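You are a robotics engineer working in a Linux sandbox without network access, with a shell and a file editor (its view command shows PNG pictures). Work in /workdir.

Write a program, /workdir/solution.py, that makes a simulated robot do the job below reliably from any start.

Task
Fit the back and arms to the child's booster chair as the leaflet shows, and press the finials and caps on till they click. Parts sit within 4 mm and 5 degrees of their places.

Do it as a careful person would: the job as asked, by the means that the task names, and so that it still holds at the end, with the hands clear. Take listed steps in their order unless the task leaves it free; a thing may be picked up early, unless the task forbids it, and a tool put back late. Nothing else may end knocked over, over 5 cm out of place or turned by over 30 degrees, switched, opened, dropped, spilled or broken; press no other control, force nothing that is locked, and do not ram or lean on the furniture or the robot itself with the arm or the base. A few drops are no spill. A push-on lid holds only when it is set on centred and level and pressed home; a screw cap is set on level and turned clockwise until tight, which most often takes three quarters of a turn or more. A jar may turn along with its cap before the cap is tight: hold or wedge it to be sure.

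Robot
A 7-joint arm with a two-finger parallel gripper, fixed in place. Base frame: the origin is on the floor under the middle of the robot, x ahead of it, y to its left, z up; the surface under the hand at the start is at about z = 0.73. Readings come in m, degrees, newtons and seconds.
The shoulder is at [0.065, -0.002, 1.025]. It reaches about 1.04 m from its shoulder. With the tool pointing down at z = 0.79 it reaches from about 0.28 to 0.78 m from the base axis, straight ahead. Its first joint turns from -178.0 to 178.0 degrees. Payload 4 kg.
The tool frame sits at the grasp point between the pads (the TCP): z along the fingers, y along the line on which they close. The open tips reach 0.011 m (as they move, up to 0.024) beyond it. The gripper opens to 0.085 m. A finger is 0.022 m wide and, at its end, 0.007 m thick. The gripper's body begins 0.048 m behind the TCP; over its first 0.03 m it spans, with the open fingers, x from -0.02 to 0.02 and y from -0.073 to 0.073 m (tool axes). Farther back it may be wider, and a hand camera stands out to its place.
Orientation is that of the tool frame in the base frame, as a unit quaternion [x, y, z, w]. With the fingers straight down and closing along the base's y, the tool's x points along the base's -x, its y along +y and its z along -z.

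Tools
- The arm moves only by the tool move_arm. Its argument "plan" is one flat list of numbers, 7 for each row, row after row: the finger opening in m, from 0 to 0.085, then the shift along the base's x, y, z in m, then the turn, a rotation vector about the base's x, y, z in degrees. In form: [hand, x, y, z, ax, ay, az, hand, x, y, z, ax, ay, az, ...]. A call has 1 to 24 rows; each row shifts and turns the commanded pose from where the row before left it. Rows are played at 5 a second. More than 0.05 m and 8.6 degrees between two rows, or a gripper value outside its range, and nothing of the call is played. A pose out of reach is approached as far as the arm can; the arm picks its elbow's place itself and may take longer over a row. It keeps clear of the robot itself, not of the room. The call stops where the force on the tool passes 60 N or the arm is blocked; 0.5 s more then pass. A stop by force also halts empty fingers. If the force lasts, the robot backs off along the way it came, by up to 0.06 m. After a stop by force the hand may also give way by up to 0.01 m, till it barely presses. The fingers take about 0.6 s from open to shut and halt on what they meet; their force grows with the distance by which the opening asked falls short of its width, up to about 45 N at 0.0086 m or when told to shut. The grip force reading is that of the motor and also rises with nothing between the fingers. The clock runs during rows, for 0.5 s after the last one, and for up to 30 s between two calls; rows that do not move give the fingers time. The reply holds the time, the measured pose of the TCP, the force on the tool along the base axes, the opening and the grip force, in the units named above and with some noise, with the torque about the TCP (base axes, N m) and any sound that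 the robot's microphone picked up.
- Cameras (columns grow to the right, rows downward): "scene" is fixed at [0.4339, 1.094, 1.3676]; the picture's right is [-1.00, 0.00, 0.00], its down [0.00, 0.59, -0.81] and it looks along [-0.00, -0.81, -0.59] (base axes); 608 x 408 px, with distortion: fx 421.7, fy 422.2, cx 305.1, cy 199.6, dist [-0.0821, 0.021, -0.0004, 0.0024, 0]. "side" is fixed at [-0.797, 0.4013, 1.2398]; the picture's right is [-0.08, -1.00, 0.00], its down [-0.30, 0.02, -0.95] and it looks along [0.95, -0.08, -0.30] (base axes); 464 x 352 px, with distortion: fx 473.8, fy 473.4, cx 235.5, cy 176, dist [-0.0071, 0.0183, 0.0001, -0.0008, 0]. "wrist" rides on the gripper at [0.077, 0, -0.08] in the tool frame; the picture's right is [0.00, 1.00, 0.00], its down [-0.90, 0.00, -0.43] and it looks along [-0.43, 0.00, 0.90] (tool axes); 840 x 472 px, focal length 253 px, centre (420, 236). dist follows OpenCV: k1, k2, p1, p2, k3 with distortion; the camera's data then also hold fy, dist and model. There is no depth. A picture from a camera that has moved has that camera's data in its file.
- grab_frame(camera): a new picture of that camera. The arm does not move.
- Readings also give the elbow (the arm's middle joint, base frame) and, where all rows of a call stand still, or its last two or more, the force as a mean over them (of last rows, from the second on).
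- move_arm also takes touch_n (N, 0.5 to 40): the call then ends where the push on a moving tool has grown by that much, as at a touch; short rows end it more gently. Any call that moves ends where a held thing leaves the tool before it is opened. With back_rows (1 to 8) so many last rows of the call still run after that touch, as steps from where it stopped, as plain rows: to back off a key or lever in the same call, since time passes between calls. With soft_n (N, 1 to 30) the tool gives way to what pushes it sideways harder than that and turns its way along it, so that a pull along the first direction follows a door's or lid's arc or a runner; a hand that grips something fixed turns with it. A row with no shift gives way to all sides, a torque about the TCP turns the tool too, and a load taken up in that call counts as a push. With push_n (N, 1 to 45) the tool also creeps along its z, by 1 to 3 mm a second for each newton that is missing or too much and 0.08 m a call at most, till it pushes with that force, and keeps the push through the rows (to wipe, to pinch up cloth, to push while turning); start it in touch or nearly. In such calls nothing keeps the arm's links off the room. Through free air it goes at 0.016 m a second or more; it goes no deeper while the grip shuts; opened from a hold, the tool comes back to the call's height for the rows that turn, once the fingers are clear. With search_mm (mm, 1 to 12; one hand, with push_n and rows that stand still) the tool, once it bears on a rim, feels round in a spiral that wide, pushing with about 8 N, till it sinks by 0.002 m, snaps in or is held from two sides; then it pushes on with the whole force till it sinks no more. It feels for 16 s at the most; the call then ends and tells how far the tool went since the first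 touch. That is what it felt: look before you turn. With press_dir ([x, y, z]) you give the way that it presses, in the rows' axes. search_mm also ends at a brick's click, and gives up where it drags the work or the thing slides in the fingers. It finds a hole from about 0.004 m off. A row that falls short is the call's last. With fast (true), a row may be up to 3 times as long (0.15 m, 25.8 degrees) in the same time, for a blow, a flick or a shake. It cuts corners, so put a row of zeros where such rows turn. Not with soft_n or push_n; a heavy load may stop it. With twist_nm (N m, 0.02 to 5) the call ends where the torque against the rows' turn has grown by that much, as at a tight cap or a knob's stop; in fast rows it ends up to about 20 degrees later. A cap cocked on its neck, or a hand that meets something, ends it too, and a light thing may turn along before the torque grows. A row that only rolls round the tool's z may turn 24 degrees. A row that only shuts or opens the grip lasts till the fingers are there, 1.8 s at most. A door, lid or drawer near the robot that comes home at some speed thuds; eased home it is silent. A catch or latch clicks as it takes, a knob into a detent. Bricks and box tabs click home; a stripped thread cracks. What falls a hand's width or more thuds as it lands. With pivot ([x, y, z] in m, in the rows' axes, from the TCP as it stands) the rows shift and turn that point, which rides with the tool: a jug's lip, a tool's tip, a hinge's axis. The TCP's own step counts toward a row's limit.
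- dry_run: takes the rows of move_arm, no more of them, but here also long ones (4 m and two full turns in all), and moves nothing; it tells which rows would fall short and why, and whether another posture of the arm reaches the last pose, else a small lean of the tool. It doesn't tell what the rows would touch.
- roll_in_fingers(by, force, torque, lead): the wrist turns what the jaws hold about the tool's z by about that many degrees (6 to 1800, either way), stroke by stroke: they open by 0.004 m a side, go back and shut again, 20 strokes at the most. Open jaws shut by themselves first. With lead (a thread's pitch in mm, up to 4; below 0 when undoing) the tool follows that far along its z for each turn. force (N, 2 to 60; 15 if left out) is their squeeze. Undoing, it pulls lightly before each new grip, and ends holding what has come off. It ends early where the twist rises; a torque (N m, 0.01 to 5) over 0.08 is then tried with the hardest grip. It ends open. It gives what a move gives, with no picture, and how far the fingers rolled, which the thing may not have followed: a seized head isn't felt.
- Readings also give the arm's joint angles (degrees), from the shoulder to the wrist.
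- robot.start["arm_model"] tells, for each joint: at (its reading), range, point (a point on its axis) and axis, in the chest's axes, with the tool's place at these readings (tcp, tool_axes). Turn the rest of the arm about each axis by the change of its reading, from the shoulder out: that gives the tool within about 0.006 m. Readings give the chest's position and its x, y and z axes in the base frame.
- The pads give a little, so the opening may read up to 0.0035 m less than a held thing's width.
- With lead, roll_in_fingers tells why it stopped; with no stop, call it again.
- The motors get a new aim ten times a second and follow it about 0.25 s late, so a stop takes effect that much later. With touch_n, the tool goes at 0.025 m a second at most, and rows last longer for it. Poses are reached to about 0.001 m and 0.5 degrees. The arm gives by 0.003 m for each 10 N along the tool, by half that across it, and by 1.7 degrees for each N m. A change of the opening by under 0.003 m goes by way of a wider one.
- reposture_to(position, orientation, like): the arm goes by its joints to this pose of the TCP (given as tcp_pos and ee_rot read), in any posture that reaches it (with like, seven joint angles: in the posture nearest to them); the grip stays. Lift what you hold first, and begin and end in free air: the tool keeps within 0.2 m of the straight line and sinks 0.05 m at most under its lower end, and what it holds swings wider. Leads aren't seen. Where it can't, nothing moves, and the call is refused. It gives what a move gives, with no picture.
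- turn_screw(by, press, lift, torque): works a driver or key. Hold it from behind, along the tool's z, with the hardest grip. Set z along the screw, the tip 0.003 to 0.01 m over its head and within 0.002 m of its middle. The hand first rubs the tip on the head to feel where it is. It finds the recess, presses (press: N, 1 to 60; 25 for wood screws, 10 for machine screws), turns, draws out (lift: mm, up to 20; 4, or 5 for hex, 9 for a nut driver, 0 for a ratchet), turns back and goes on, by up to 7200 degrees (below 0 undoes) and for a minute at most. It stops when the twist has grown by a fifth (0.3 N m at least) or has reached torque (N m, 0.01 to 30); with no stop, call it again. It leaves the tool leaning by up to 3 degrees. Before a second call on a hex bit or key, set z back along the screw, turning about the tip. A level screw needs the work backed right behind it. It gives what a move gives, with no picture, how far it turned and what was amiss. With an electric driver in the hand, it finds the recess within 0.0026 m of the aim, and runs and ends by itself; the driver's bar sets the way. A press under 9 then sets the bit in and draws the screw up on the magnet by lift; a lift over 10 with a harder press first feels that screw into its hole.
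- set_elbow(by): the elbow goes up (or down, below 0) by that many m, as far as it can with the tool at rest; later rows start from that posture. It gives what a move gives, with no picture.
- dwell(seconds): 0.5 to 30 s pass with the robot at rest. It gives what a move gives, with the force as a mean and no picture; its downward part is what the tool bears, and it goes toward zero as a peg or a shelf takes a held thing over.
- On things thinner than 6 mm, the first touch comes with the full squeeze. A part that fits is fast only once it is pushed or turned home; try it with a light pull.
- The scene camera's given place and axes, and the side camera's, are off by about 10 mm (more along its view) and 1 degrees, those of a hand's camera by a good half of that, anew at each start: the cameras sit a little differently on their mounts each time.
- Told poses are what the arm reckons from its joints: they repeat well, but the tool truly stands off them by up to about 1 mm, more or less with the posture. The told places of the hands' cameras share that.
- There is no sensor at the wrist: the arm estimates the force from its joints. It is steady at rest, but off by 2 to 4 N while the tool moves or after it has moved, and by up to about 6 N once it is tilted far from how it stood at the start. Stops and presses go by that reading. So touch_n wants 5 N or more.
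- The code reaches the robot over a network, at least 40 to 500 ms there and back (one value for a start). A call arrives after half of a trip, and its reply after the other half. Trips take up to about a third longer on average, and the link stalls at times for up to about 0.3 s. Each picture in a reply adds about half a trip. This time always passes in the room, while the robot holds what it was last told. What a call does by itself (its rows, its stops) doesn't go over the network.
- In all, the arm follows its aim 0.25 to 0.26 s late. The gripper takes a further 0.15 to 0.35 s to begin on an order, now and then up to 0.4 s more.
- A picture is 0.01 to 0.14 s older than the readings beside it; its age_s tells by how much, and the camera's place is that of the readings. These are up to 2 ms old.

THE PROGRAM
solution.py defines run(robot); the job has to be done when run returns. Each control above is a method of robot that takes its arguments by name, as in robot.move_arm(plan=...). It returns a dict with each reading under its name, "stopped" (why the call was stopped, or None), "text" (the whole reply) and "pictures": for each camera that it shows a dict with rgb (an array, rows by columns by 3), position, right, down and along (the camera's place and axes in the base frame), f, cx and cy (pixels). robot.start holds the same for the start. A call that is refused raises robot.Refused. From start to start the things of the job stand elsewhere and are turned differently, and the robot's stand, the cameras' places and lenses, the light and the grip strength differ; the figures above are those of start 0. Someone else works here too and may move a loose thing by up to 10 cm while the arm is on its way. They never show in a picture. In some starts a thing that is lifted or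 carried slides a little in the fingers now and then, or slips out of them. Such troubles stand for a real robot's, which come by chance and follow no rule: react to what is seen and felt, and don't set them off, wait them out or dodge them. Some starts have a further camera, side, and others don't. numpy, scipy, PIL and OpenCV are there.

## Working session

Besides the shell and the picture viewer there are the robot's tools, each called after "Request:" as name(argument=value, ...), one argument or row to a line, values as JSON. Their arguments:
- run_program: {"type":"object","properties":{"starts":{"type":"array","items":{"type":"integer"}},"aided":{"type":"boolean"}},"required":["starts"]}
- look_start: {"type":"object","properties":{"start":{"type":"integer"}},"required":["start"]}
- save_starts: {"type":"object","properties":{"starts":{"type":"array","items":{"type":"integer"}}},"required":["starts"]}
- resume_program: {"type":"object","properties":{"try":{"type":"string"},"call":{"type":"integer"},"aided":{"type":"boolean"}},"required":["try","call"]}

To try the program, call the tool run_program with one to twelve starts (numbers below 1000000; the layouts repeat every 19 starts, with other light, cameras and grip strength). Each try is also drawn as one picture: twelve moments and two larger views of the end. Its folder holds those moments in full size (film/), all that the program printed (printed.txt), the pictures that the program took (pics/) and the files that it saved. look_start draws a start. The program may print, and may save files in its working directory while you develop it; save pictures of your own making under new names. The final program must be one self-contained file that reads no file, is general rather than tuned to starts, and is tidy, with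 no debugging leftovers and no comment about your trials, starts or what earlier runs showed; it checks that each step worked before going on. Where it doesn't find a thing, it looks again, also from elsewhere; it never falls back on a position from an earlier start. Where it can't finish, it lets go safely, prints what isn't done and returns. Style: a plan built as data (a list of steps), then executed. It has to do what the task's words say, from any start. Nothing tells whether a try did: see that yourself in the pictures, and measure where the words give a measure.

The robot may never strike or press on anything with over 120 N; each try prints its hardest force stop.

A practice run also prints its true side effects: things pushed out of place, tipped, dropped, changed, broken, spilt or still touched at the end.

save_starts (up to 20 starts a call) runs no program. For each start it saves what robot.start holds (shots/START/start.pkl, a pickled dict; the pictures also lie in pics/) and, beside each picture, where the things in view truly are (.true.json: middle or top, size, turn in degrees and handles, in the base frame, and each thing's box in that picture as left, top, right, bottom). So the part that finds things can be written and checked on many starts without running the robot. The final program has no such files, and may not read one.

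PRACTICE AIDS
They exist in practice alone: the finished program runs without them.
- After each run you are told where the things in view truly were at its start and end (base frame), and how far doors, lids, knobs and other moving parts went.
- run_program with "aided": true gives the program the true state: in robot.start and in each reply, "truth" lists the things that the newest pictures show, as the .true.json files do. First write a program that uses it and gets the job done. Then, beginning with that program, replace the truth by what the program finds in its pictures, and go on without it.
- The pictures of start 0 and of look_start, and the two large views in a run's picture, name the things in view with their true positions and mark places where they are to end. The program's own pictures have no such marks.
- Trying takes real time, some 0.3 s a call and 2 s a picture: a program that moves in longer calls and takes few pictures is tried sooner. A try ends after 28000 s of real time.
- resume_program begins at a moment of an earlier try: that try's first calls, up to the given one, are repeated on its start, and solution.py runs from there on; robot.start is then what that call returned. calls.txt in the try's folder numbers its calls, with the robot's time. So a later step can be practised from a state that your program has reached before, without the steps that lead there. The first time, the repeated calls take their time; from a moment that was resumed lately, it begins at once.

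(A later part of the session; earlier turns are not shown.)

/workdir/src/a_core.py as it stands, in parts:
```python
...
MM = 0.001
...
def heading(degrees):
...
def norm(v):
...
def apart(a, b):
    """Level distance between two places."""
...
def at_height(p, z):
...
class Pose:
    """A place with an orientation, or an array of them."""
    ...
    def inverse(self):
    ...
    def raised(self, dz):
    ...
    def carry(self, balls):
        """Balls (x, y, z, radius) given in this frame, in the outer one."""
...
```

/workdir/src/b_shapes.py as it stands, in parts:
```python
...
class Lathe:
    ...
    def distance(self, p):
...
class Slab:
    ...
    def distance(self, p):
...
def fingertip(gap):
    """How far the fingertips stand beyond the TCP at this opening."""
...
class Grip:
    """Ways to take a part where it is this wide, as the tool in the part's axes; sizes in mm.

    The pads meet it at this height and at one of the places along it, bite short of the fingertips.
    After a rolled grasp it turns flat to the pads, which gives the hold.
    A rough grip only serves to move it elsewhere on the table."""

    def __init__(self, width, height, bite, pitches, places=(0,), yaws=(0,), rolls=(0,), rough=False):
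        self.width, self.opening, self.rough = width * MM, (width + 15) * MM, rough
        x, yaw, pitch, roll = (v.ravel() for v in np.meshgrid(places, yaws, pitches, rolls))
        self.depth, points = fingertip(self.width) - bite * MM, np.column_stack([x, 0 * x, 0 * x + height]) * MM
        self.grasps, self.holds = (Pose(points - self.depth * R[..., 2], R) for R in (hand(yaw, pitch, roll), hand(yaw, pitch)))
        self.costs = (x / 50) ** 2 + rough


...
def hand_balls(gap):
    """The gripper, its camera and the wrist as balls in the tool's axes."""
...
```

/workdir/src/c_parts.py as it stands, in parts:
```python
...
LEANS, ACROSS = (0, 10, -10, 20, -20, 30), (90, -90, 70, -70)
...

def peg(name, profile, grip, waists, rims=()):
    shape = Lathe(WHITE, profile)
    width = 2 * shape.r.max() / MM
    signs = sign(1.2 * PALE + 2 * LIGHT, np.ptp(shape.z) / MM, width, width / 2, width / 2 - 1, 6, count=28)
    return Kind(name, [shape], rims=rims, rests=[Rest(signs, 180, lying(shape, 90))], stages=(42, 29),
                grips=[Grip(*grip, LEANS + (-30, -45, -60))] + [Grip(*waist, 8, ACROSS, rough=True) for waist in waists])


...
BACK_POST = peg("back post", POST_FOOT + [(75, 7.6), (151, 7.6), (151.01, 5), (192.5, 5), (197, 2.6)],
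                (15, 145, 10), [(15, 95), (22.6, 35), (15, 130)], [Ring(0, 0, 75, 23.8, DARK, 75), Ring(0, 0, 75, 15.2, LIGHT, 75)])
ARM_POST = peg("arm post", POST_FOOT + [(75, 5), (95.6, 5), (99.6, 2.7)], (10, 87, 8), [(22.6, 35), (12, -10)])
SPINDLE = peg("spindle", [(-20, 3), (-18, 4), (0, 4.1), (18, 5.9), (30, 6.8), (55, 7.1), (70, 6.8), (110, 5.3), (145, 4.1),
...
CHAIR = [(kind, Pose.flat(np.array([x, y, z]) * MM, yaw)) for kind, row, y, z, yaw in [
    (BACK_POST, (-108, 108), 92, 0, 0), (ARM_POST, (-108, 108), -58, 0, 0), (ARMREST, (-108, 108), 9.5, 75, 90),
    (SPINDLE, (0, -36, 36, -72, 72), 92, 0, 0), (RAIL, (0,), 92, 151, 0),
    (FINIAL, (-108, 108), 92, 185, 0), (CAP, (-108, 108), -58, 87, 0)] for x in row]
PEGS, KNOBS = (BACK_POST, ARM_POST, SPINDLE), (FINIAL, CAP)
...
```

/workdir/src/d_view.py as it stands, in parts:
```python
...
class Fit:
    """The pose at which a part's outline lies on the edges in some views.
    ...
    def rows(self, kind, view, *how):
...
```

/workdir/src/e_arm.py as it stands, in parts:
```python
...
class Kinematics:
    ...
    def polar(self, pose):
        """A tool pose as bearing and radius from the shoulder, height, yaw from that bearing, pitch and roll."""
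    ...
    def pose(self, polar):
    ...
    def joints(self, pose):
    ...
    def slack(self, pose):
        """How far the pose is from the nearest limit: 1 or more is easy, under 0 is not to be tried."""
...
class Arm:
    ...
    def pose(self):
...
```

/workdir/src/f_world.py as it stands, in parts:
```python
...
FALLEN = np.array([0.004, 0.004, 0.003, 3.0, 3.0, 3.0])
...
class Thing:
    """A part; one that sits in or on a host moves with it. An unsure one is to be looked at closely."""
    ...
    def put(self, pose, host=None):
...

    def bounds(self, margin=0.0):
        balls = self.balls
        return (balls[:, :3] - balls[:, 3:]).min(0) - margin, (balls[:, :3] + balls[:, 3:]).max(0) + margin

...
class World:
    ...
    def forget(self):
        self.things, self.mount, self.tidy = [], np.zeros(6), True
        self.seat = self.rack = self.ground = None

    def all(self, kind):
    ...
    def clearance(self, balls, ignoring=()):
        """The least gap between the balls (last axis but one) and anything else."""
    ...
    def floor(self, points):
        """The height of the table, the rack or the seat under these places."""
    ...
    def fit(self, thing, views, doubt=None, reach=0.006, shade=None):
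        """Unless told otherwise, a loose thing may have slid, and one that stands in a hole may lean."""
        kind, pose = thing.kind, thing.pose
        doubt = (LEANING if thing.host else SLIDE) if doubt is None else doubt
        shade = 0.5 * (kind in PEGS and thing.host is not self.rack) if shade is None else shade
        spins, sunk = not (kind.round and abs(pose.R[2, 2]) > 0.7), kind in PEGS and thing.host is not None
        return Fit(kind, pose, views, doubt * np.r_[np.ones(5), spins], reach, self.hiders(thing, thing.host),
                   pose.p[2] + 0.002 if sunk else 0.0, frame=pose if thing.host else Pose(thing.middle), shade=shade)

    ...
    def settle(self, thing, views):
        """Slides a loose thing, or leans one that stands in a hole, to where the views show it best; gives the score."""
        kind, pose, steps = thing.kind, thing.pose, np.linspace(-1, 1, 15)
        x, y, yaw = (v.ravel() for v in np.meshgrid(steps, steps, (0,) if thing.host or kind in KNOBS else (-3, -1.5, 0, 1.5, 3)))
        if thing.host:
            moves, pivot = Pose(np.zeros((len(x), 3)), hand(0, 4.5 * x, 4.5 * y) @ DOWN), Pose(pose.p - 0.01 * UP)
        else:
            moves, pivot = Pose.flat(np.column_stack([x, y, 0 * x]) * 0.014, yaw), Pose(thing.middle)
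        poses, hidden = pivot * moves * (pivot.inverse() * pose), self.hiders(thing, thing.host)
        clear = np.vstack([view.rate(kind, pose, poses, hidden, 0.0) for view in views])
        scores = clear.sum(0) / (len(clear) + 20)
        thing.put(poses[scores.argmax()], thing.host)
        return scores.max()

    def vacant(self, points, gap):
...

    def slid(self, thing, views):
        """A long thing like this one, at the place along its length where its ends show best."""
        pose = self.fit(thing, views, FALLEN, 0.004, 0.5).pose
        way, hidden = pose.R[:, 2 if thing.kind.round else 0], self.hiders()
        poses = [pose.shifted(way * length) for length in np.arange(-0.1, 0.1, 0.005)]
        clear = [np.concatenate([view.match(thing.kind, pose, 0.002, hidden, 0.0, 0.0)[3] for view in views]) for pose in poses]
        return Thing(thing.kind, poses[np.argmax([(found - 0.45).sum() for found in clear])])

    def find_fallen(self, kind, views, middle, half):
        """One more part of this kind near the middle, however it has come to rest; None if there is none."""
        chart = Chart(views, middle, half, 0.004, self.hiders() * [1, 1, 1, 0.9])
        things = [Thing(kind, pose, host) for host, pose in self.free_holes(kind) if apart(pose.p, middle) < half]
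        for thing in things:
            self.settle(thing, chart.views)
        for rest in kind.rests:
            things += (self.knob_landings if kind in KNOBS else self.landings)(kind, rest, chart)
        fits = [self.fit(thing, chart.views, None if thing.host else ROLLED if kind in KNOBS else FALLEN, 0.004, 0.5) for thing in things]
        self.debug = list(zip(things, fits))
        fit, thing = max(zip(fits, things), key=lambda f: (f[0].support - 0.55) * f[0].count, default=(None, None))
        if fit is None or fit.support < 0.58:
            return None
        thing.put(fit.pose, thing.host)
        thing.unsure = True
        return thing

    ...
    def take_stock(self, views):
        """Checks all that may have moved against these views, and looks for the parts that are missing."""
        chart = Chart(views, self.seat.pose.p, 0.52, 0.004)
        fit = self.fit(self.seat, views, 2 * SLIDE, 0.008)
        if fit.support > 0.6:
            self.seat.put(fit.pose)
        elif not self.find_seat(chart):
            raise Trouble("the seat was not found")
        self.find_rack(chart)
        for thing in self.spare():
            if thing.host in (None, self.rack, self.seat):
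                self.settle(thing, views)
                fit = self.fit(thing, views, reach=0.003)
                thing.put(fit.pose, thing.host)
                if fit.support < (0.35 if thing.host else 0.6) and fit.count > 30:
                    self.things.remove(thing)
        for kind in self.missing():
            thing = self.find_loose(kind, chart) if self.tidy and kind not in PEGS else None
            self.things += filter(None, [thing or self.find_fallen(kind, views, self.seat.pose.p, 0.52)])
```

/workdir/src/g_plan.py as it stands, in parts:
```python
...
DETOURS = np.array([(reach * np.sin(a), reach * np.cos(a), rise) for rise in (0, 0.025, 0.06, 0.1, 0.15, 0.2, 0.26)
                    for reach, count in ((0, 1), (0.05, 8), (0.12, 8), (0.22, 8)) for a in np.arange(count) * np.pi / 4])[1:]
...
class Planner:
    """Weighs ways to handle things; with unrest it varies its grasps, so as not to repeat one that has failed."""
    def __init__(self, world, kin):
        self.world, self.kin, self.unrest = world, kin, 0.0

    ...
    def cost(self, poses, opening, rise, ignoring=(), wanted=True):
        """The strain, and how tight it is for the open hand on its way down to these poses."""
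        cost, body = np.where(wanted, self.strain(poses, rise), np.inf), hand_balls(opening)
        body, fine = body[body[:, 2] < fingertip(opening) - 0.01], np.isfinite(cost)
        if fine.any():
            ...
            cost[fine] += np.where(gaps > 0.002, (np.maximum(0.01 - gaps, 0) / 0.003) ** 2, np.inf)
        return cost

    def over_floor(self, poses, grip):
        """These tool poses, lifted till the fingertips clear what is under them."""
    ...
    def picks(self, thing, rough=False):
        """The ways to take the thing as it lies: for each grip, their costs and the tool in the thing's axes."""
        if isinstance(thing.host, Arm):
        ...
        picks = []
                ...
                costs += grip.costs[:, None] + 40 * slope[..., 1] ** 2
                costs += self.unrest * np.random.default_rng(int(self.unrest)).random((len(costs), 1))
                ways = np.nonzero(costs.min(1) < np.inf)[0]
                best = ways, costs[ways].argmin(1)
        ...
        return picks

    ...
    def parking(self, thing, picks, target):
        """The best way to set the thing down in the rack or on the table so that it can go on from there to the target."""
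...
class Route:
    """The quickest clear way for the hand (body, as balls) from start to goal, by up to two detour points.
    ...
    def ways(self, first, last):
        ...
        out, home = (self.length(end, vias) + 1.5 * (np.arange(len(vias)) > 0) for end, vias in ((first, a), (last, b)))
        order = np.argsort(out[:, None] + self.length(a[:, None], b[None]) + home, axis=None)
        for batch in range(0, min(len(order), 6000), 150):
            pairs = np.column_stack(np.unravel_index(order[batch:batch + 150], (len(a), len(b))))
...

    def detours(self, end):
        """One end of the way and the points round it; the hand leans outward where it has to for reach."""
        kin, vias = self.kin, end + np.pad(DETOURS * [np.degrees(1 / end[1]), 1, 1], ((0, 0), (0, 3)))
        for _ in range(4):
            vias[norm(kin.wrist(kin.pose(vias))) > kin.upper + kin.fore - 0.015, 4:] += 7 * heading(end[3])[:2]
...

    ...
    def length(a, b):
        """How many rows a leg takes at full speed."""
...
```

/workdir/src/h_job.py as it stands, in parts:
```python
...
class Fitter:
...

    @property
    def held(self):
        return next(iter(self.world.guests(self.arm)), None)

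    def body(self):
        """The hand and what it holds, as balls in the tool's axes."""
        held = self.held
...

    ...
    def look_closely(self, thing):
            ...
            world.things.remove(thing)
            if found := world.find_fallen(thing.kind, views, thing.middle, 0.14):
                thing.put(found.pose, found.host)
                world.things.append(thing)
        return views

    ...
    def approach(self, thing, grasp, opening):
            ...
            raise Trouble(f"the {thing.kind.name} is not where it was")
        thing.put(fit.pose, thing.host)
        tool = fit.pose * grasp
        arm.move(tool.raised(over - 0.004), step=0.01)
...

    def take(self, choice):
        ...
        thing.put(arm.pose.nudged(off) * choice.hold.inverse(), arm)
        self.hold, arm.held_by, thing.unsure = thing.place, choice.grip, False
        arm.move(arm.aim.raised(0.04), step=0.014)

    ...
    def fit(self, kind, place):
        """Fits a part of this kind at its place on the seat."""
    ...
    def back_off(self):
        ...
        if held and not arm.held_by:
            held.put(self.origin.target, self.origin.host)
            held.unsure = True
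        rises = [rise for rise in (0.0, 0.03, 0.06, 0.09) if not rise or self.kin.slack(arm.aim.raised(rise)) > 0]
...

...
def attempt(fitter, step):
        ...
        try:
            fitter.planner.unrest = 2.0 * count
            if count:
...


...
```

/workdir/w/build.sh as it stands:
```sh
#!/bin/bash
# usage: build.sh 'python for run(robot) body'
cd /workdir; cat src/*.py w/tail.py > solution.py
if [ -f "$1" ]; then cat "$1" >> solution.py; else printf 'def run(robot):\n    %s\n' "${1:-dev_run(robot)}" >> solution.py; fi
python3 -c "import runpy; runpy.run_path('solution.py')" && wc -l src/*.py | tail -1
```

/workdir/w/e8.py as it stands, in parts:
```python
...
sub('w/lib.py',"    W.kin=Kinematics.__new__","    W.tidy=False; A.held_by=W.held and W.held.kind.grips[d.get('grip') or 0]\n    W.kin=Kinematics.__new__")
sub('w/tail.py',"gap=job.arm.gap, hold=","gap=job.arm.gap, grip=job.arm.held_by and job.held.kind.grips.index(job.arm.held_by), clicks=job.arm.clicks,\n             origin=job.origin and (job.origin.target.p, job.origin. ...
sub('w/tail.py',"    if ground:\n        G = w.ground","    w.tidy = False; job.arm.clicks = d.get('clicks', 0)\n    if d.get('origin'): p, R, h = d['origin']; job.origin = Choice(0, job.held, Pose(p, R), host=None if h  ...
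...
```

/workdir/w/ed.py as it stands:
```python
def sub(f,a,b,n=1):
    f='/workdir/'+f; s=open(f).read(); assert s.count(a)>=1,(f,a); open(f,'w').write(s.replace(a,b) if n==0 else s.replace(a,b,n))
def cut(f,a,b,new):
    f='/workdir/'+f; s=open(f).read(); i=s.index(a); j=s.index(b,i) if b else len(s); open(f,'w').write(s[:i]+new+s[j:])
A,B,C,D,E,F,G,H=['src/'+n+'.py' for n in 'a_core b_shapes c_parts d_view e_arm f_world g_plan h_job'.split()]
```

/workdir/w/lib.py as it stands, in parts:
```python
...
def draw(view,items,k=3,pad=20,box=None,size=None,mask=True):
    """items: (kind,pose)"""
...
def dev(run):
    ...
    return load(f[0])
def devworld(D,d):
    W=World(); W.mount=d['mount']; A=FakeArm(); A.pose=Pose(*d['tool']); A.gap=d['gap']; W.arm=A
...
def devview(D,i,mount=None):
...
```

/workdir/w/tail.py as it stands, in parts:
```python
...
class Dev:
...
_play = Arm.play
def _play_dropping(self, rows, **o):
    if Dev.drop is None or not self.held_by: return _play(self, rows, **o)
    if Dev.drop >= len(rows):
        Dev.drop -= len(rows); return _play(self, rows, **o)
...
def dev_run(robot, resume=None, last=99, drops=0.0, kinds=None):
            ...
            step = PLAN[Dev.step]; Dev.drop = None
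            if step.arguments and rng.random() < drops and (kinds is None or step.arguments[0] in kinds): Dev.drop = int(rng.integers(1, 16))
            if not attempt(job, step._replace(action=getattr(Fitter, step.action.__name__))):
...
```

```bash
cd /workdir; awk '/slipped/{c++} c>=3' runs/028_start4/dev.txt | grep -v ' PIC \|fit chair' | cut -c1-175 | awk 'NR>3' | grep -v 'move.*gap 0.0$' | head -42
```

```text
[142 326.1]   move 1  [0.4451 0.9215] [65 -5  0  0] F [2.4, 0.5, -1.2] T [-0.16, 0.31, -0.05] gap 18.0
[143 327.9]   move 5  [0.4449 1.0119] [65 -5  0  0] F [2.3, 0.9, -2.5] T [-0.16, 0.43, -0.2] gap 18.0
[143 327.9] == search (state 42)
[153 342.2]     find_rack True
[153 342.2]     find_fallen arm post [0.164 0.484 0.742] lean 90 None TRUE e1 t90
[153 342.2]         arm post 0.81/319 l90 e1 t90 | 0.81/316 l90 e1 t90 | 0.65/321 l90 e3 t90 | 0.65/321 l90 e3 t90 |
[153 342.2] == look_closely (state 43) arm post
[159 368.2]   set_ 0 {'by': 0.15} [0.4459 0.8014] [79 89  0  0] F [0.9, 1.6, -0.5] T [-0.18, 0.03, 0.01] gap 0.0 out of reach, approached as far as the arm can: row 1
[167 378.5]     find_fallen arm post [0.163 0.484 0.742] lean 90 None TRUE e1 t90
[167 378.5]         arm post 0.69/729 l90 e1 t90 | 0.69/729 l90 e1 t90 | 0.31/202 l83 e210 t90 | 0.29/186 l98 e212 t90 |
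[167 378.5] == fit (state 44) arm post 
[167 378.5] == take (state 45) cost 8.2 arm post 0 None
[168 389.0]   set_ 0 {'by': 0.15} [0.4463 0.8011] [ 77 -89   0   0] F [2.2, 1.4, -0.3] T [-0.32, 0.17, -0.03] gap 0.0 out of reach, approached as far as the arm can: row 1
[169 394.8]   move 21  [0.4643 0.823 ] [72 60 30  0] F [1.1, 1.8, -1.6] T [-0.25, 0.23, 0.22] gap 24.8
[171 396.3]   move 1  [0.4654 0.8199] [72 61 30  0] F [1.9, 1.1, -1.7] T [-0.24, 0.2, 0.16] gap 24.8
[172 399.7]   move 13 {'touch_n': 8.0} [0.4661 0.761 ] [72 61 31  0] F [2.2, 1.1, 3.0] T [-0.18, 0.41, 0.24] gap 24.8
[173 401.1]   move 1  [0.4649 0.7607] [72 61 31  0] F [2.1, -0.3, 4.5] T [-0.04, 0.39, 0.13] gap 19.6
[173 401.1] !!  take the arm post is not between the fingers
[173 401.1] !!  fit the arm post is not between the fingers
[173 401.1] == recover (state 46)
[174 403.3]   move 1  [0.4642 0.7607] [72 61 31  0] F [0.9, 1.5, -0.4] T [-0.23, 0.16, 0.03] gap 38.0
[175 405.1]   move 5  [0.4651 0.8485] [72 61 30  1] F [0.6, 0.4, -2.8] T [-0.15, 0.07, -0.17] gap 38.0
[175 405.1] == search (state 47)
[176 409.0]   set_ 0 {'by': 0.15} [0.4654 0.8482] [72 61 30  0] F [2.1, 0.5, -0.8] T [-0.14, 0.24, 0.0] gap 38.0 out of reach, approached as far as the arm can: row 1
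[186 426.7]     find_rack True
[186 426.7]     find_fallen cap [0.161 0.441 0.738] lean 0 None TRUE e1 t0
[186 426.7]         cap 0.85/88 l0 e1 t0 | 0.80/59 l90 e81 t0 | 0.82/55 l90 e82 t0 | 0.71/90 l90 e4 t0 |
[186 426.7] == look_closely (state 48) arm post
[189 441.2]   set_ 0 {'by': 0.15} [0.4417 0.8016] [  87 -129    0    0] F [-0.2, 1.4, -0.8] T [-0.39, -0.11, -0.07] gap 0.0 out of reach, approached as far as the arm can: row
[193 450.3]   set_ 0 {'by': 0.15} [0.4459 0.8014] [80 89  0  0] F [1.4, 1.1, -0.9] T [-0.1, 0.26, -0.09] gap 0.0 out of reach, approached as far as the arm can: row 1
[201 460.5]     find_fallen arm post [0.158 0.485 0.742] lean 90 None TRUE e1 t90
[201 460.5]         arm post 0.68/736 l90 e1 t90 | 0.68/737 l90 e1 t90 | 0.34/83 l90 e254 t90 | 0.17/86 l70 e211 t90 |
[201 460.5] == look_closely (state 49) cap
[202 472.3]   set_ 0 {'by': 0.15} [0.4465 0.8015] [ 78 -89   0   0] F [1.2, -0.7, -1.4] T [0.12, 0.17, -0.16] gap 0.0 out of reach, approached as far as the arm can: row 1
[208 484.2]   set_ 0 {'by': 0.15} [0.4044 0.7974] [78 89  0  0] F [1.0, 1.1, -0.5] T [-0.32, 0.15, 0.04] gap 0.0 out of reach, approached as far as the arm can: row 1
[216 495.9]     find_fallen cap [0.161 0.441 0.739] lean 0 None TRUE e1 t0
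[216 495.9]         cap 0.81/220 l0 e1 t0 | 0.61/166 l180 e148 t0 | 0.65/94 l0 e147 t0 | 0.59/122 l90 e146 t0 |
[216 495.9] == fit (state 50) arm post 
[216 495.9] == take (state 51) cost 11.1 arm post 0 None
[217 502.2]   set_ 0 {'by': 0.15} [0.405  0.7977] [ 76 -89   0   0] F [0.2, 0.8, -1.0] T [-0.29, -0.02, 0.0] gap 0.0 out of reach, approached as far as the arm can: row 1
[218 508.6]   move 23  [0.465  0.8237] [73 61 30  0] F [2.0, 0.8, -3.3] T [-0.09, 0.51, 0.13] gap 24.8
[220 510.2]   move 1  [0.466  0.8189] [73 61 30  0] F [1.0, 0.9, -2.3] T [-0.13, 0.22, 0.11] gap 24.8
```

```bash
cd /workdir; grep -B3 '!!  set_down\|!!  take the part' runs/028_start4/dev.txt | cut -c1-260; echo ---; awk '/FORCED/{c++} c>=1' runs/028_start3/dev.txt | grep -v ' PIC \|fit chair' | cut -c1-175 | grep -v 'move.*gap 0.0$' | head -24
```

```text
[ 69 164.6]   move 3  [0.6573 0.9538] [ 32 -35   0   0] F [1.8, 0.8, -0.8] T [-0.17, 0.28, -0.13] gap 14.8
[ 69 164.6] == set_down (state 20) cost 0.5 back post 0 seat
[ 70 167.0]   move 10  [0.6081 0.9707] [52 -9  0  0] F [-2.1, 1.7, 0.7] T [-0.15, -0.37, -0.08] gap 0.0 stopped in row 9: the held thing left the tool; the commanded pose is now the measured one
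[ 70 167.0] !!  set_down the part slipped out of the fingers
--
[140 320.6]   move 3  [0.4778 0.8992] [21 -8  0  0] F [1.7, 1.3, -1.7] T [-0.37, 0.15, -0.15] gap 10.1
[140 320.6] == set_down (state 40) cost 0.2 arm post 0 seat
[141 324.6]   move 13  [0.445  0.9215] [65 -5  0  0] F [1.6, 0.3, -0.9] T [-0.08, 0.19, -0.06] gap 0.0 heard: thud stopped in row 13: the held thing left the tool; the commanded pose is now the measured one
[141 324.6] !!  set_down the part slipped out of the fingers
---
[ 58 140.0]    FORCED DROP
[ 59 142.8]   move 7  [0.6543 0.9788] [ 40 -14   0   0] F [-0.9, 1.3, 0.7] T [-0.13, -0.28, 0.05] gap 22.7
[ 59 142.8] !!  set_down forced drop
[ 59 142.8] !!  fit forced drop
[ 59 142.8] == recover (state 16)
[ 60 144.6]   move 1  [0.6544 0.9788] [ 40 -14   0   0] F [-0.4, 0.8, 0.9] T [-0.06, -0.21, -0.02] gap 40.8
[ 61 145.9]   move 2  [0.6546 1.0088] [ 40 -14   0   0] F [1.3, 0.1, -0.9] T [0.02, 0.1, 0.11] gap 40.8
[ 61 145.9] == search (state 17)
[ 71 161.6]     find_rack True
[ 71 161.6]     find_fallen back post [0.615 0.6   0.742] lean 90 None TRUE e1 t90
[ 71 161.6]         back post 0.97/514 l90 e1 t90 | 0.97/512 l90 e1 t90 | 0.96/517 l91 e3 t90 | 0.77/520 l97 e14 t90 |
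[ 71 161.6] == look_closely (state 18) back post
[ 79 190.3]     find_fallen back post [0.615 0.6   0.742] lean 90 None TRUE e1 t90
[ 79 190.3]         back post 0.90/732 l90 e1 t90 | 0.90/732 l90 e1 t90 | 0.90/732 l90 e1 t90 | 0.42/723 l90 e23 t90 |
[ 79 190.3] == fit (state 19) back post 
[ 79 190.3] == rearrange (state 20) back post 
[ 79 190.3] == take (state 21) cost 14.9 back post 3 rack
[ 80 203.8]   move 7  [0.8041 0.8232] [ 50 -82  20 -15] F [2.4, -1.1, -0.1] T [0.32, 0.16, 0.1] gap 30.0
[ 82 205.5]   move 1  [0.8048 0.8177] [ 51 -82  20 -15] F [0.6, -1.4, 0.4] T [0.41, 0.05, 0.15] gap 30.0
[ 83 208.9]   move 12 {'touch_n': 8.0} [0.8045 0.7602] [ 51 -82  20 -15] F [1.0, -1.4, -0.5] T [0.57, 0.19, 0.12] gap 30.0
[ 84 210.4]   move 1  [0.8046 0.7608] [ 51 -82  20 -15] F [1.7, -1.4, 0.3] T [0.53, 0.25, 0.14] gap 14.9
[ 85 212.7]   move 3  [0.8044 0.8015] [ 51 -82  20 -15] F [0.9, -0.1, -0.6] T [0.22, 0.09, 0.07] gap 14.9
[ 85 212.7] == set_down (state 22) cost 14.9 back post 3 rack
[ 85 212.7] !!  set_down there is no clear way
```

```bash
cd /workdir/w; cat > t.py <<'E'
from lib import *
D=dev('028_start3'); d=D['states'][22]; W=devworld(D,d); K=W.kin; P=Planner(W,K); t=W.held
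target=W.seat.pose*CHAIR[0][1]
ch=P.parking(t,P.picks(t,rough=True),target); print(ch.cost,ch.host and ch.host.kind.name)
goal=(ch.target*t.place.inverse()).raised(0.042); a,b=K.polar(W.arm.pose),K.polar(goal); print(a.round(2),b.round(2))
body=np.vstack([hand_balls(W.arm.gap),t.place.carry(t.kind.balls)])
for s in np.linspace(0,1,11):
    p=K.pose(a+s*(b-a)); print(round(s,1),K.slack(p).round(2),K.joints(p).round(0),W.clearance(p.carry(body),[t]).round(3))
print(W.clearance(goal.carry(body),[t]), W.ground.distance(goal.carry(body)[:,:3]).min())
E
python3 t.py
```

```text
6.644922384770664 rack
[ 50.51   0.8    0.8  -82.02  20.02 -15.13] [ 30.2    0.66   0.93 102.06 -70.1   -0.  ]
0.0 0.14 [ 58.  76.   0.  21.  21.  69. -98.] 0.04
0.1 0.75 [ 50.  69.   0.  34.   5.  61. -68.] 0.015
0.2 -0.08 [ 43.  76.   0.  14.  -8.  81. -42.] 0.002
0.3 -1.76 [ 39.  81.   0.   0. -13. 101. -23.] 0.007
0.4 -3.55 [ 38.  82.   0.   0. -11. 114.  -6.] 0.014
0.5 -4.88 [ 39.  82.   0.   0.  -3. 124.  12.] -0.017
0.6 -5.4 [ 42.  83.   0.   0.  12. 130.  31.] -0.036
0.7 -4.91 [ 46.  84.   0.   0.  29. 131.  52.] -0.025
0.8 -3.39 [ 50.  85.   0.   0.  46. 126.  69.] 0.01
0.9 -0.93 [ 53.  87.   0.   0.  59. 116.  80.] -0.004
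1.0 1.13 [56. 66.  0. 53. 66. 91. 58.] 0.02
0.020000000000000018 0.051000000000000045
```

```bash
cd /workdir/w; awk '/FORCED/{c++} c>=3' ../runs/028_start2/dev.txt | grep 'PIC\|fallen\|  spindle' | head -24 | cut -c1-150 | awk '/PIC/{printf "%s ",$4; next} {print}' ; grep -A3 FORCED ../runs/028_start0/dev.txt | head -2 | cut -c1-120; cp ../runs/028_start2/film.png a.png; python3 -c "
import cv2; a=cv2.imread('a.png'); cv2.imwrite('a.png',a[600:])"
```

```text
89 90 91 92 93 [270 534.1]     find_fallen None
[270 534.1]         spindle 0.52/355 l91 e359 t0 | 0.52/345 l91 e359 t0 | 0.48/457 l86 e389 t0 | 0.47/472 l92 e344 t0 |
94 95 96 97 98 [280 555.8]     find_fallen None
[280 555.8]         spindle 0.56/345 l90 e358 t0 | 0.53/345 l90 e359 t0 | 0.50/285 l88 e445 t0 | 0.49/323 l89 e415 t0 |
99 100 101 102 103 [290 583.4]     find_fallen None
[290 583.4]         spindle 0.46/826 l91 e96 t92 | 0.46/827 l91 e96 t92 | 0.43/771 l92 e221 t0 | 0.43/771 l92 e222 t0 |
104 105 106 [ 62 125.8]    FORCED DROP
[ 63 129.3]   move 13  [0.5926 1.0495] [50 25  1  0] F [-0.1, -0.1, 0.8] T [-0.05, -0.21, 0.05] gap 22.5 heard: thud
```

View /workdir/w/a.png

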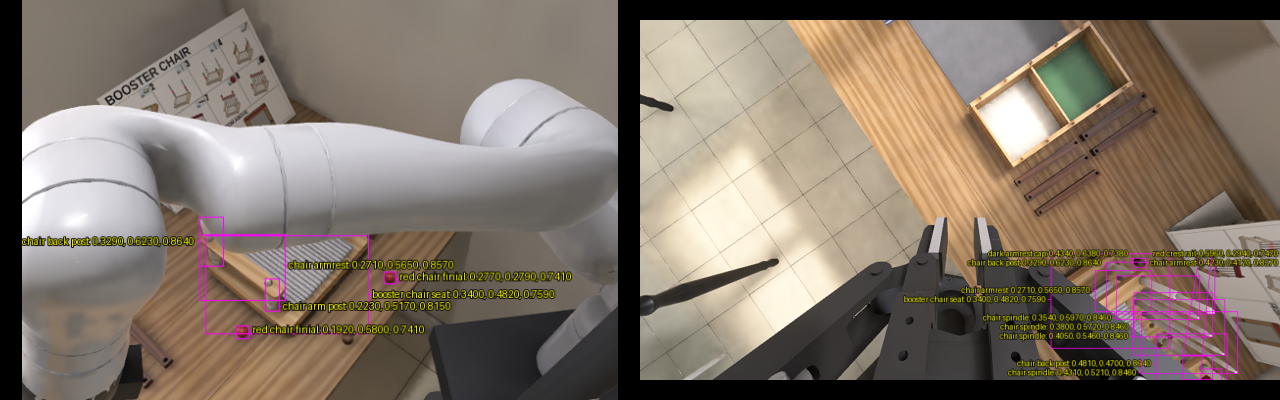

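```bash
cd /workdir/w; python3 - <<'E'
from ed import *
sub(B,'''    The pads meet it at this height and at one of the places along it, bite short of the fingertips.
''','''    The pads meet it at this height and at one of the places along it, bite short of the fingertips,
    or higher where they would reach under the height named by above.
''')
sub(B,"rolls=(0,), rough=False):","rolls=(0,), rough=False, above=-99):")
sub(B,"        self.depth, points = fingertip(self.width) - bite * MM, np.column_stack([x, 0 * x, 0 * x + height]) * MM",
"        z = np.maximum(height, above + abs(heading(pitch)) @ [bite, 11, 0])\n        self.depth, points = fingertip(self.width) - bite * MM, np.column_stack([x, 0 * x, z]) * MM")
sub(C,"def peg(name, profile, grip, waists, rims=()):","def peg(name, profile, grip, waists, rims=(), above=0):")
sub(C,"Grip(*grip, LEANS + (-30, -45, -60))]","Grip(*grip, LEANS + (-30, -45, -60), above=above)]")
sub(C,"(10, 87, 8), [(22.6, 35), (12, -10)])","(10, 87, 8), [(22.6, 35), (12, -10)], above=78)")
sub(G,"\n                costs += self.unrest * np.random.default_rng(int(self.unrest)).random((len(costs), 1))","")
sub(G,"self.world, self.kin, self.unrest = world, kin, 0.0","self.world, self.kin, self.unrest, self.chance = world, kin, 0.0, np.random.default_rng(0)")
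sub(G,"np.inf)\n        return cost\n","np.inf)\n        return cost + self.unrest * (self.chance.random(cost.shape) - 0.5)\n")
sub(H,"unrest = 2.0 * count","unrest = 2.0 * min(count, 3)")
sub(G,'''        order = np.argsort(out[:, None] + self.length(a[:, None], b[None]) + home, axis=None)
''','''        lengths = (out[:, None] + self.length(a[:, None], b[None]) + home).ravel()
        order = np.argsort(lengths)
        order = order[self.kin.slack(self.kin.pose((a[:, None] + b[None]).reshape(-1, 6)[order] / 2)) > self.least] if len(order) else order
''')
sub(G,'''        """One end of the way and the points round it; the hand leans outward where it has to for reach."""
        kin, vias = self.kin, end + np.pad(DETOURS * [np.degrees(1 / end[1]), 1, 1], ((0, 0), (0, 3)))
''','''        """One end of the way and the points round it; the hand may come upright there, and leans out where it must."""
        kin, vias = self.kin, end + np.pad(DETOURS * [np.degrees(1 / end[1]), 1, 1], ((0, 0), (0, 3)))
        if norm(end[4:]) > 24:
            vias = np.vstack([vias, vias * [1, 1, 1, 1, 0, 0]])
''')
sub(G," if len(order) else order\n","\n")
sub(F,"self.seat = self.rack = self.ground = None","self.seat = self.rack = self.ground = self.lost_at = None")
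sub(F,'''    def slid(self''','''    def standings(self, kind, views, near):
        """Where the views may show a peg that stands on its end near this place."""
        def stood(p):
            return Pose(at_height(p, self.floor(p[None])[0] - 0.001 - kind.solids[0].z[0]))

        steps = np.linspace(-0.056, 0.056, 5)
        things = [Thing(kind, stood(near + [x, y, 0])) for x in steps for y in steps]
        things.sort(key=lambda thing: -self.settle(thing, views))
        return [Thing(kind, stood(thing.pose.p)) for thing in things if self.vacant(thing.middle, 0.008)][:2]

    def slid(self''')
sub(F,'''        for rest in kind.rests:
            things +=''','''        if kind in PEGS and self.lost_at is not None and apart(self.lost_at, middle) < half:
            things += self.standings(kind, views, self.lost_at)
        for rest in kind.rests:
            things +=''')
sub(F,"(0,) if thing.host or kind in KNOBS else","(0,) if thing.host or kind in KNOBS or thing.stands else")
sub(F,'''    def bounds(self''','''    @property
    def stands(self):
        """Whether it is a turned part on end, which a spin leaves alike."""
        return self.kind.round and abs(self.pose.R[2, 2]) > 0.7

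    def bounds(self''')
sub(F,"        spins, sunk = not (kind.round and abs(pose.R[2, 2]) > 0.7), kind in PEGS and thing.host is not None\n        return Fit(kind, pose, views, doubt * np.r_[np.ones(5), spins]",
      "        sunk = kind in PEGS and thing.host is not None\n        return Fit(kind, pose, views, doubt * np.r_[np.ones(5), not thing.stands]")
sub(H,"            held.put(self.origin.target, self.origin.host)\n            held.unsure = True","            self.world.lost_at, held.unsure = held.middle, True\n            held.put(self.origin.target, self.origin.host)")
# dev: forced drops mostly near the end of a carry
sub('w/tail.py',"    if Dev.drop >= len(rows):","    if Dev.drop == 99:\n        if len(rows) < 5 or o: return _play(self, rows, **o)\n        Dev.drop = len(rows) - int(Dev.rng.integers(1, 4))\n    if Dev.drop >= len(rows):")
sub('w/tail.py',"Dev.drop = int(rng.integers(1, 16))","Dev.rng = rng; Dev.drop = 99 if rng.random() < 0.6 else int(rng.integers(1, 14))")
sub('w/tail.py',"def devworld","def devworld") if 0 else None
E
cat > t2.py <<'E'
from lib import *
D=dev('028_start3'); d=D['states'][22]; W=devworld(D,d); K=W.kin; P=Planner(W,K); t=W.held
ch=P.parking(t,P.picks(t,rough=True),W.seat.pose*CHAIR[0][1])
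goal=(ch.target*t.place.inverse()).raised(0.042)
body=np.vstack([hand_balls(W.arm.gap),t.place.carry(t.kind.balls)])
t0=time.time(); R=Route(W,K,W.arm.pose,goal,body,[t]); print(time.time()-t0,len(R.rows)); print(np.array([K.polar(r) for r in R.rows[::5]]).round(2))
D=dev('028_start0'); i=[k for k,s in enumerate(D['states']) if s['name']=='search'][-1]; c=D['states'][i]['call']
ids=[k for k,p in enumerate(D['pics']) if p['state']['call']>c][:5]
V=[devview(D,k)[0] for k in ids]; W=devview(D,ids[-1])[1]; W.lost_at=np.array([0.446,0.452,0.9]); print([(t.kind.name,t.pose.p.round(3),t.fitted) for t in W.all(BACK_POST)])
t0=time.time(); t=W.find_fallen(BACK_POST,V,W.seat.pose.p,0.52); print(time.time()-t0, t and (t.middle,t.pose.lean),[(round(f.support,2),f.count) for _,f in W.debug])
E
python3 t2.py
```

```text
0.609891414642334 32
[[ 49.53   0.79   0.82 -73.13  19.06 -14.4 ]
 [ 44.9    0.73   0.88 -31.23  14.5  -10.96]
 [ 40.     0.67   0.95  13.19   9.67  -7.31]
 [ 35.1    0.6    1.02  57.62   4.83  -3.65]
 [ 30.2    0.54   1.08 102.06  -0.    -0.  ]
 [ 30.2    0.59   1.02 102.06 -30.32  -0.  ]
 [ 30.2    0.64   0.95 102.06 -63.09  -0.  ]]
[('back post', array([0.434, 0.536, 0.776]), True)]
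10.845609664916992 None [(np.float64(0.09), 423), (np.float64(0.09), 369), (np.float64(0.11), 519), (np.float64(0.19), 431), (np.float64(0.17), 562), (np.float64(0.55), 699), (np.float64(0.28), 623), (np.float64(0.39), 550), (np.float64(0.42), 569), (np.float64(0.38), 560), (np.float64(0.39), 565), (np.float64(0.4), 557), (np.float64(0.42), 574), (np.float64(0.4), 532), (np.float64(0.4), 563)]
```

```bash
cd /workdir/w; cat > t2.py <<'E'
from lib import *
D=dev('028_start0'); i=[k for k,s in enumerate(D['states']) if s['name']=='search'][-1]; c=D['states'][i]['call']
ids=[k for k,p in enumerate(D['pics']) if p['state']['call']>c][:5]
V=[devview(D,k)[0] for k in ids]; W=devview(D,ids[-1])[1]; W.lost_at=np.array([0.446,0.452,0.9])
print([u for u in D['pics'][ids[0]]['truth'] if 'back post' in u['name']])
t=Thing(BACK_POST,Pose([0.439,0.424,0.8075])); print(W.settle(t,V),t.pose.p,W.fit(t,V,FALLEN,0.004,0.5).support)
print([(t.pose.p,W.settle(t,V)) for t in W.standings(BACK_POST,V,W.lost_at)])
cv2.imwrite('a.png',np.hstack([draw(v,[(t.kind,t.pose)],size=(300,300),pad=50)[:200,:250] for v in V[:4] ]))
E
python3 t2.py
```

```text
[{'name': 'chair back post', 'centre': [0.434, 0.536, 0.864], 'size': [0.023, 0.023, 0.217], 'yaw': -26.0, 'tilt': 0, 'foot_top_z': [0.755, 0.972]}, {'name': 'chair back post', 'centre': [0.439, 0.424, 0.896], 'size': [0.023, 0.023, 0.217], 'yaw': 29.0, 'tilt': 0, 'foot_top_z': [0.788, 1.005]}]
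0.48614056517929566 [0.439  0.424  0.8075] 0.5400621968832563
[(array([0.438, 0.424, 0.806]), np.float64(0.4733767334775355)), (array([0.442, 0.522, 0.795]), np.float64(0.6325283040820201))]Traceback (most recent call last):
  File "/workdir/w/t2.py", line 8, in <module>
    cv2.imwrite('a.png',np.hstack([draw(v,[(t.kind,t.pose)],size=(300,300),pad=50)[:200,:250] for v in V[:4] ]))
                        ~~~~~~~~~^^^^^^^^^^^^^^^^^^^^^^^^^^^^^^^^^^^^^^^^^^^^^^^^^^^^^^^^^^^^^^^^^^^^^^^^^^^^^^
    return _nx.concatenate(arrs, 1, dtype=dtype, casting=casting)
           ~~~~~~~~~~~~~~~^^^^^^^^^^^^^^^^^^^^^^^^^^^^^^^^^^^^^^^
ValueError: all the input array dimensions except for the concatenation axis must match exactly, but along dimension 0, the array at index 0 has size 163 and the array at index 1 has size 166
```

```bash
cd /workdir/w; python3 - <<'E'
from ed import *
sub(F,'''    def find_fallen(self, kind, views, middle, half):
        """One more part of this kind near the middle, however it has come to rest; None if there is none."""''','''    def find_fallen(self, kind, views, middle, half, least):
        """One more part of this kind near the middle, however it has come to rest; None if none has the least support."""''')
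cut(F,"        fit, thing = max(zip(fits, things)","        thing.put(fit.pose, thing.host)\n        thing.unsure",'''        found = [(fit, thing) for fit, thing in zip(fits, things) if fit.support > least and not self.mirage(kind, fit.pose)]
        if not found:
            return None
        fit, thing = max(found, key=lambda f: max((f[0].support - 0.55) * f[0].count, f[0].support - 0.55))
''')
sub(F,'''    def find_fallen(''','''    def mirage(self, kind, pose):
        """Whether a close look has already shown that there is no such part at this pose."""
        return any(other.kind is kind and norm(other.middle - pose(kind.middle)) < 0.025 for other in self.mirages)

    def find_fallen(''')
sub(F,"self.find_fallen(kind, views, self.seat.pose.p, 0.52)","self.find_fallen(kind, views, self.seat.pose.p, 0.52, 0.45)")
sub(F,"self.things, self.mount, self.tidy = [], np.zeros(6), True","self.things, self.mirages, self.mount, self.tidy = [], [], np.zeros(6), True")
sub(H,'''            if found := world.find_fallen(thing.kind, views, thing.middle, 0.14):
                thing.put(found.pose, found.host)
                world.things.append(thing)
''','''            found = world.find_fallen(thing.kind, views, thing.middle, 0.14, 0.55)
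            if found:
                thing.put(found.pose, found.host)
            (world.things if found else world.mirages).append(thing)
''')
sub(H,"        self.hold, arm.held_by, thing.unsure = thing.place, choice.grip, False\n","        self.hold, arm.held_by, thing.unsure, self.world.mirages = thing.place, choice.grip, False, []\n")
E
./build.sh 'dev_run(robot,drops=0.3)'
```

```text
 1875 total
```

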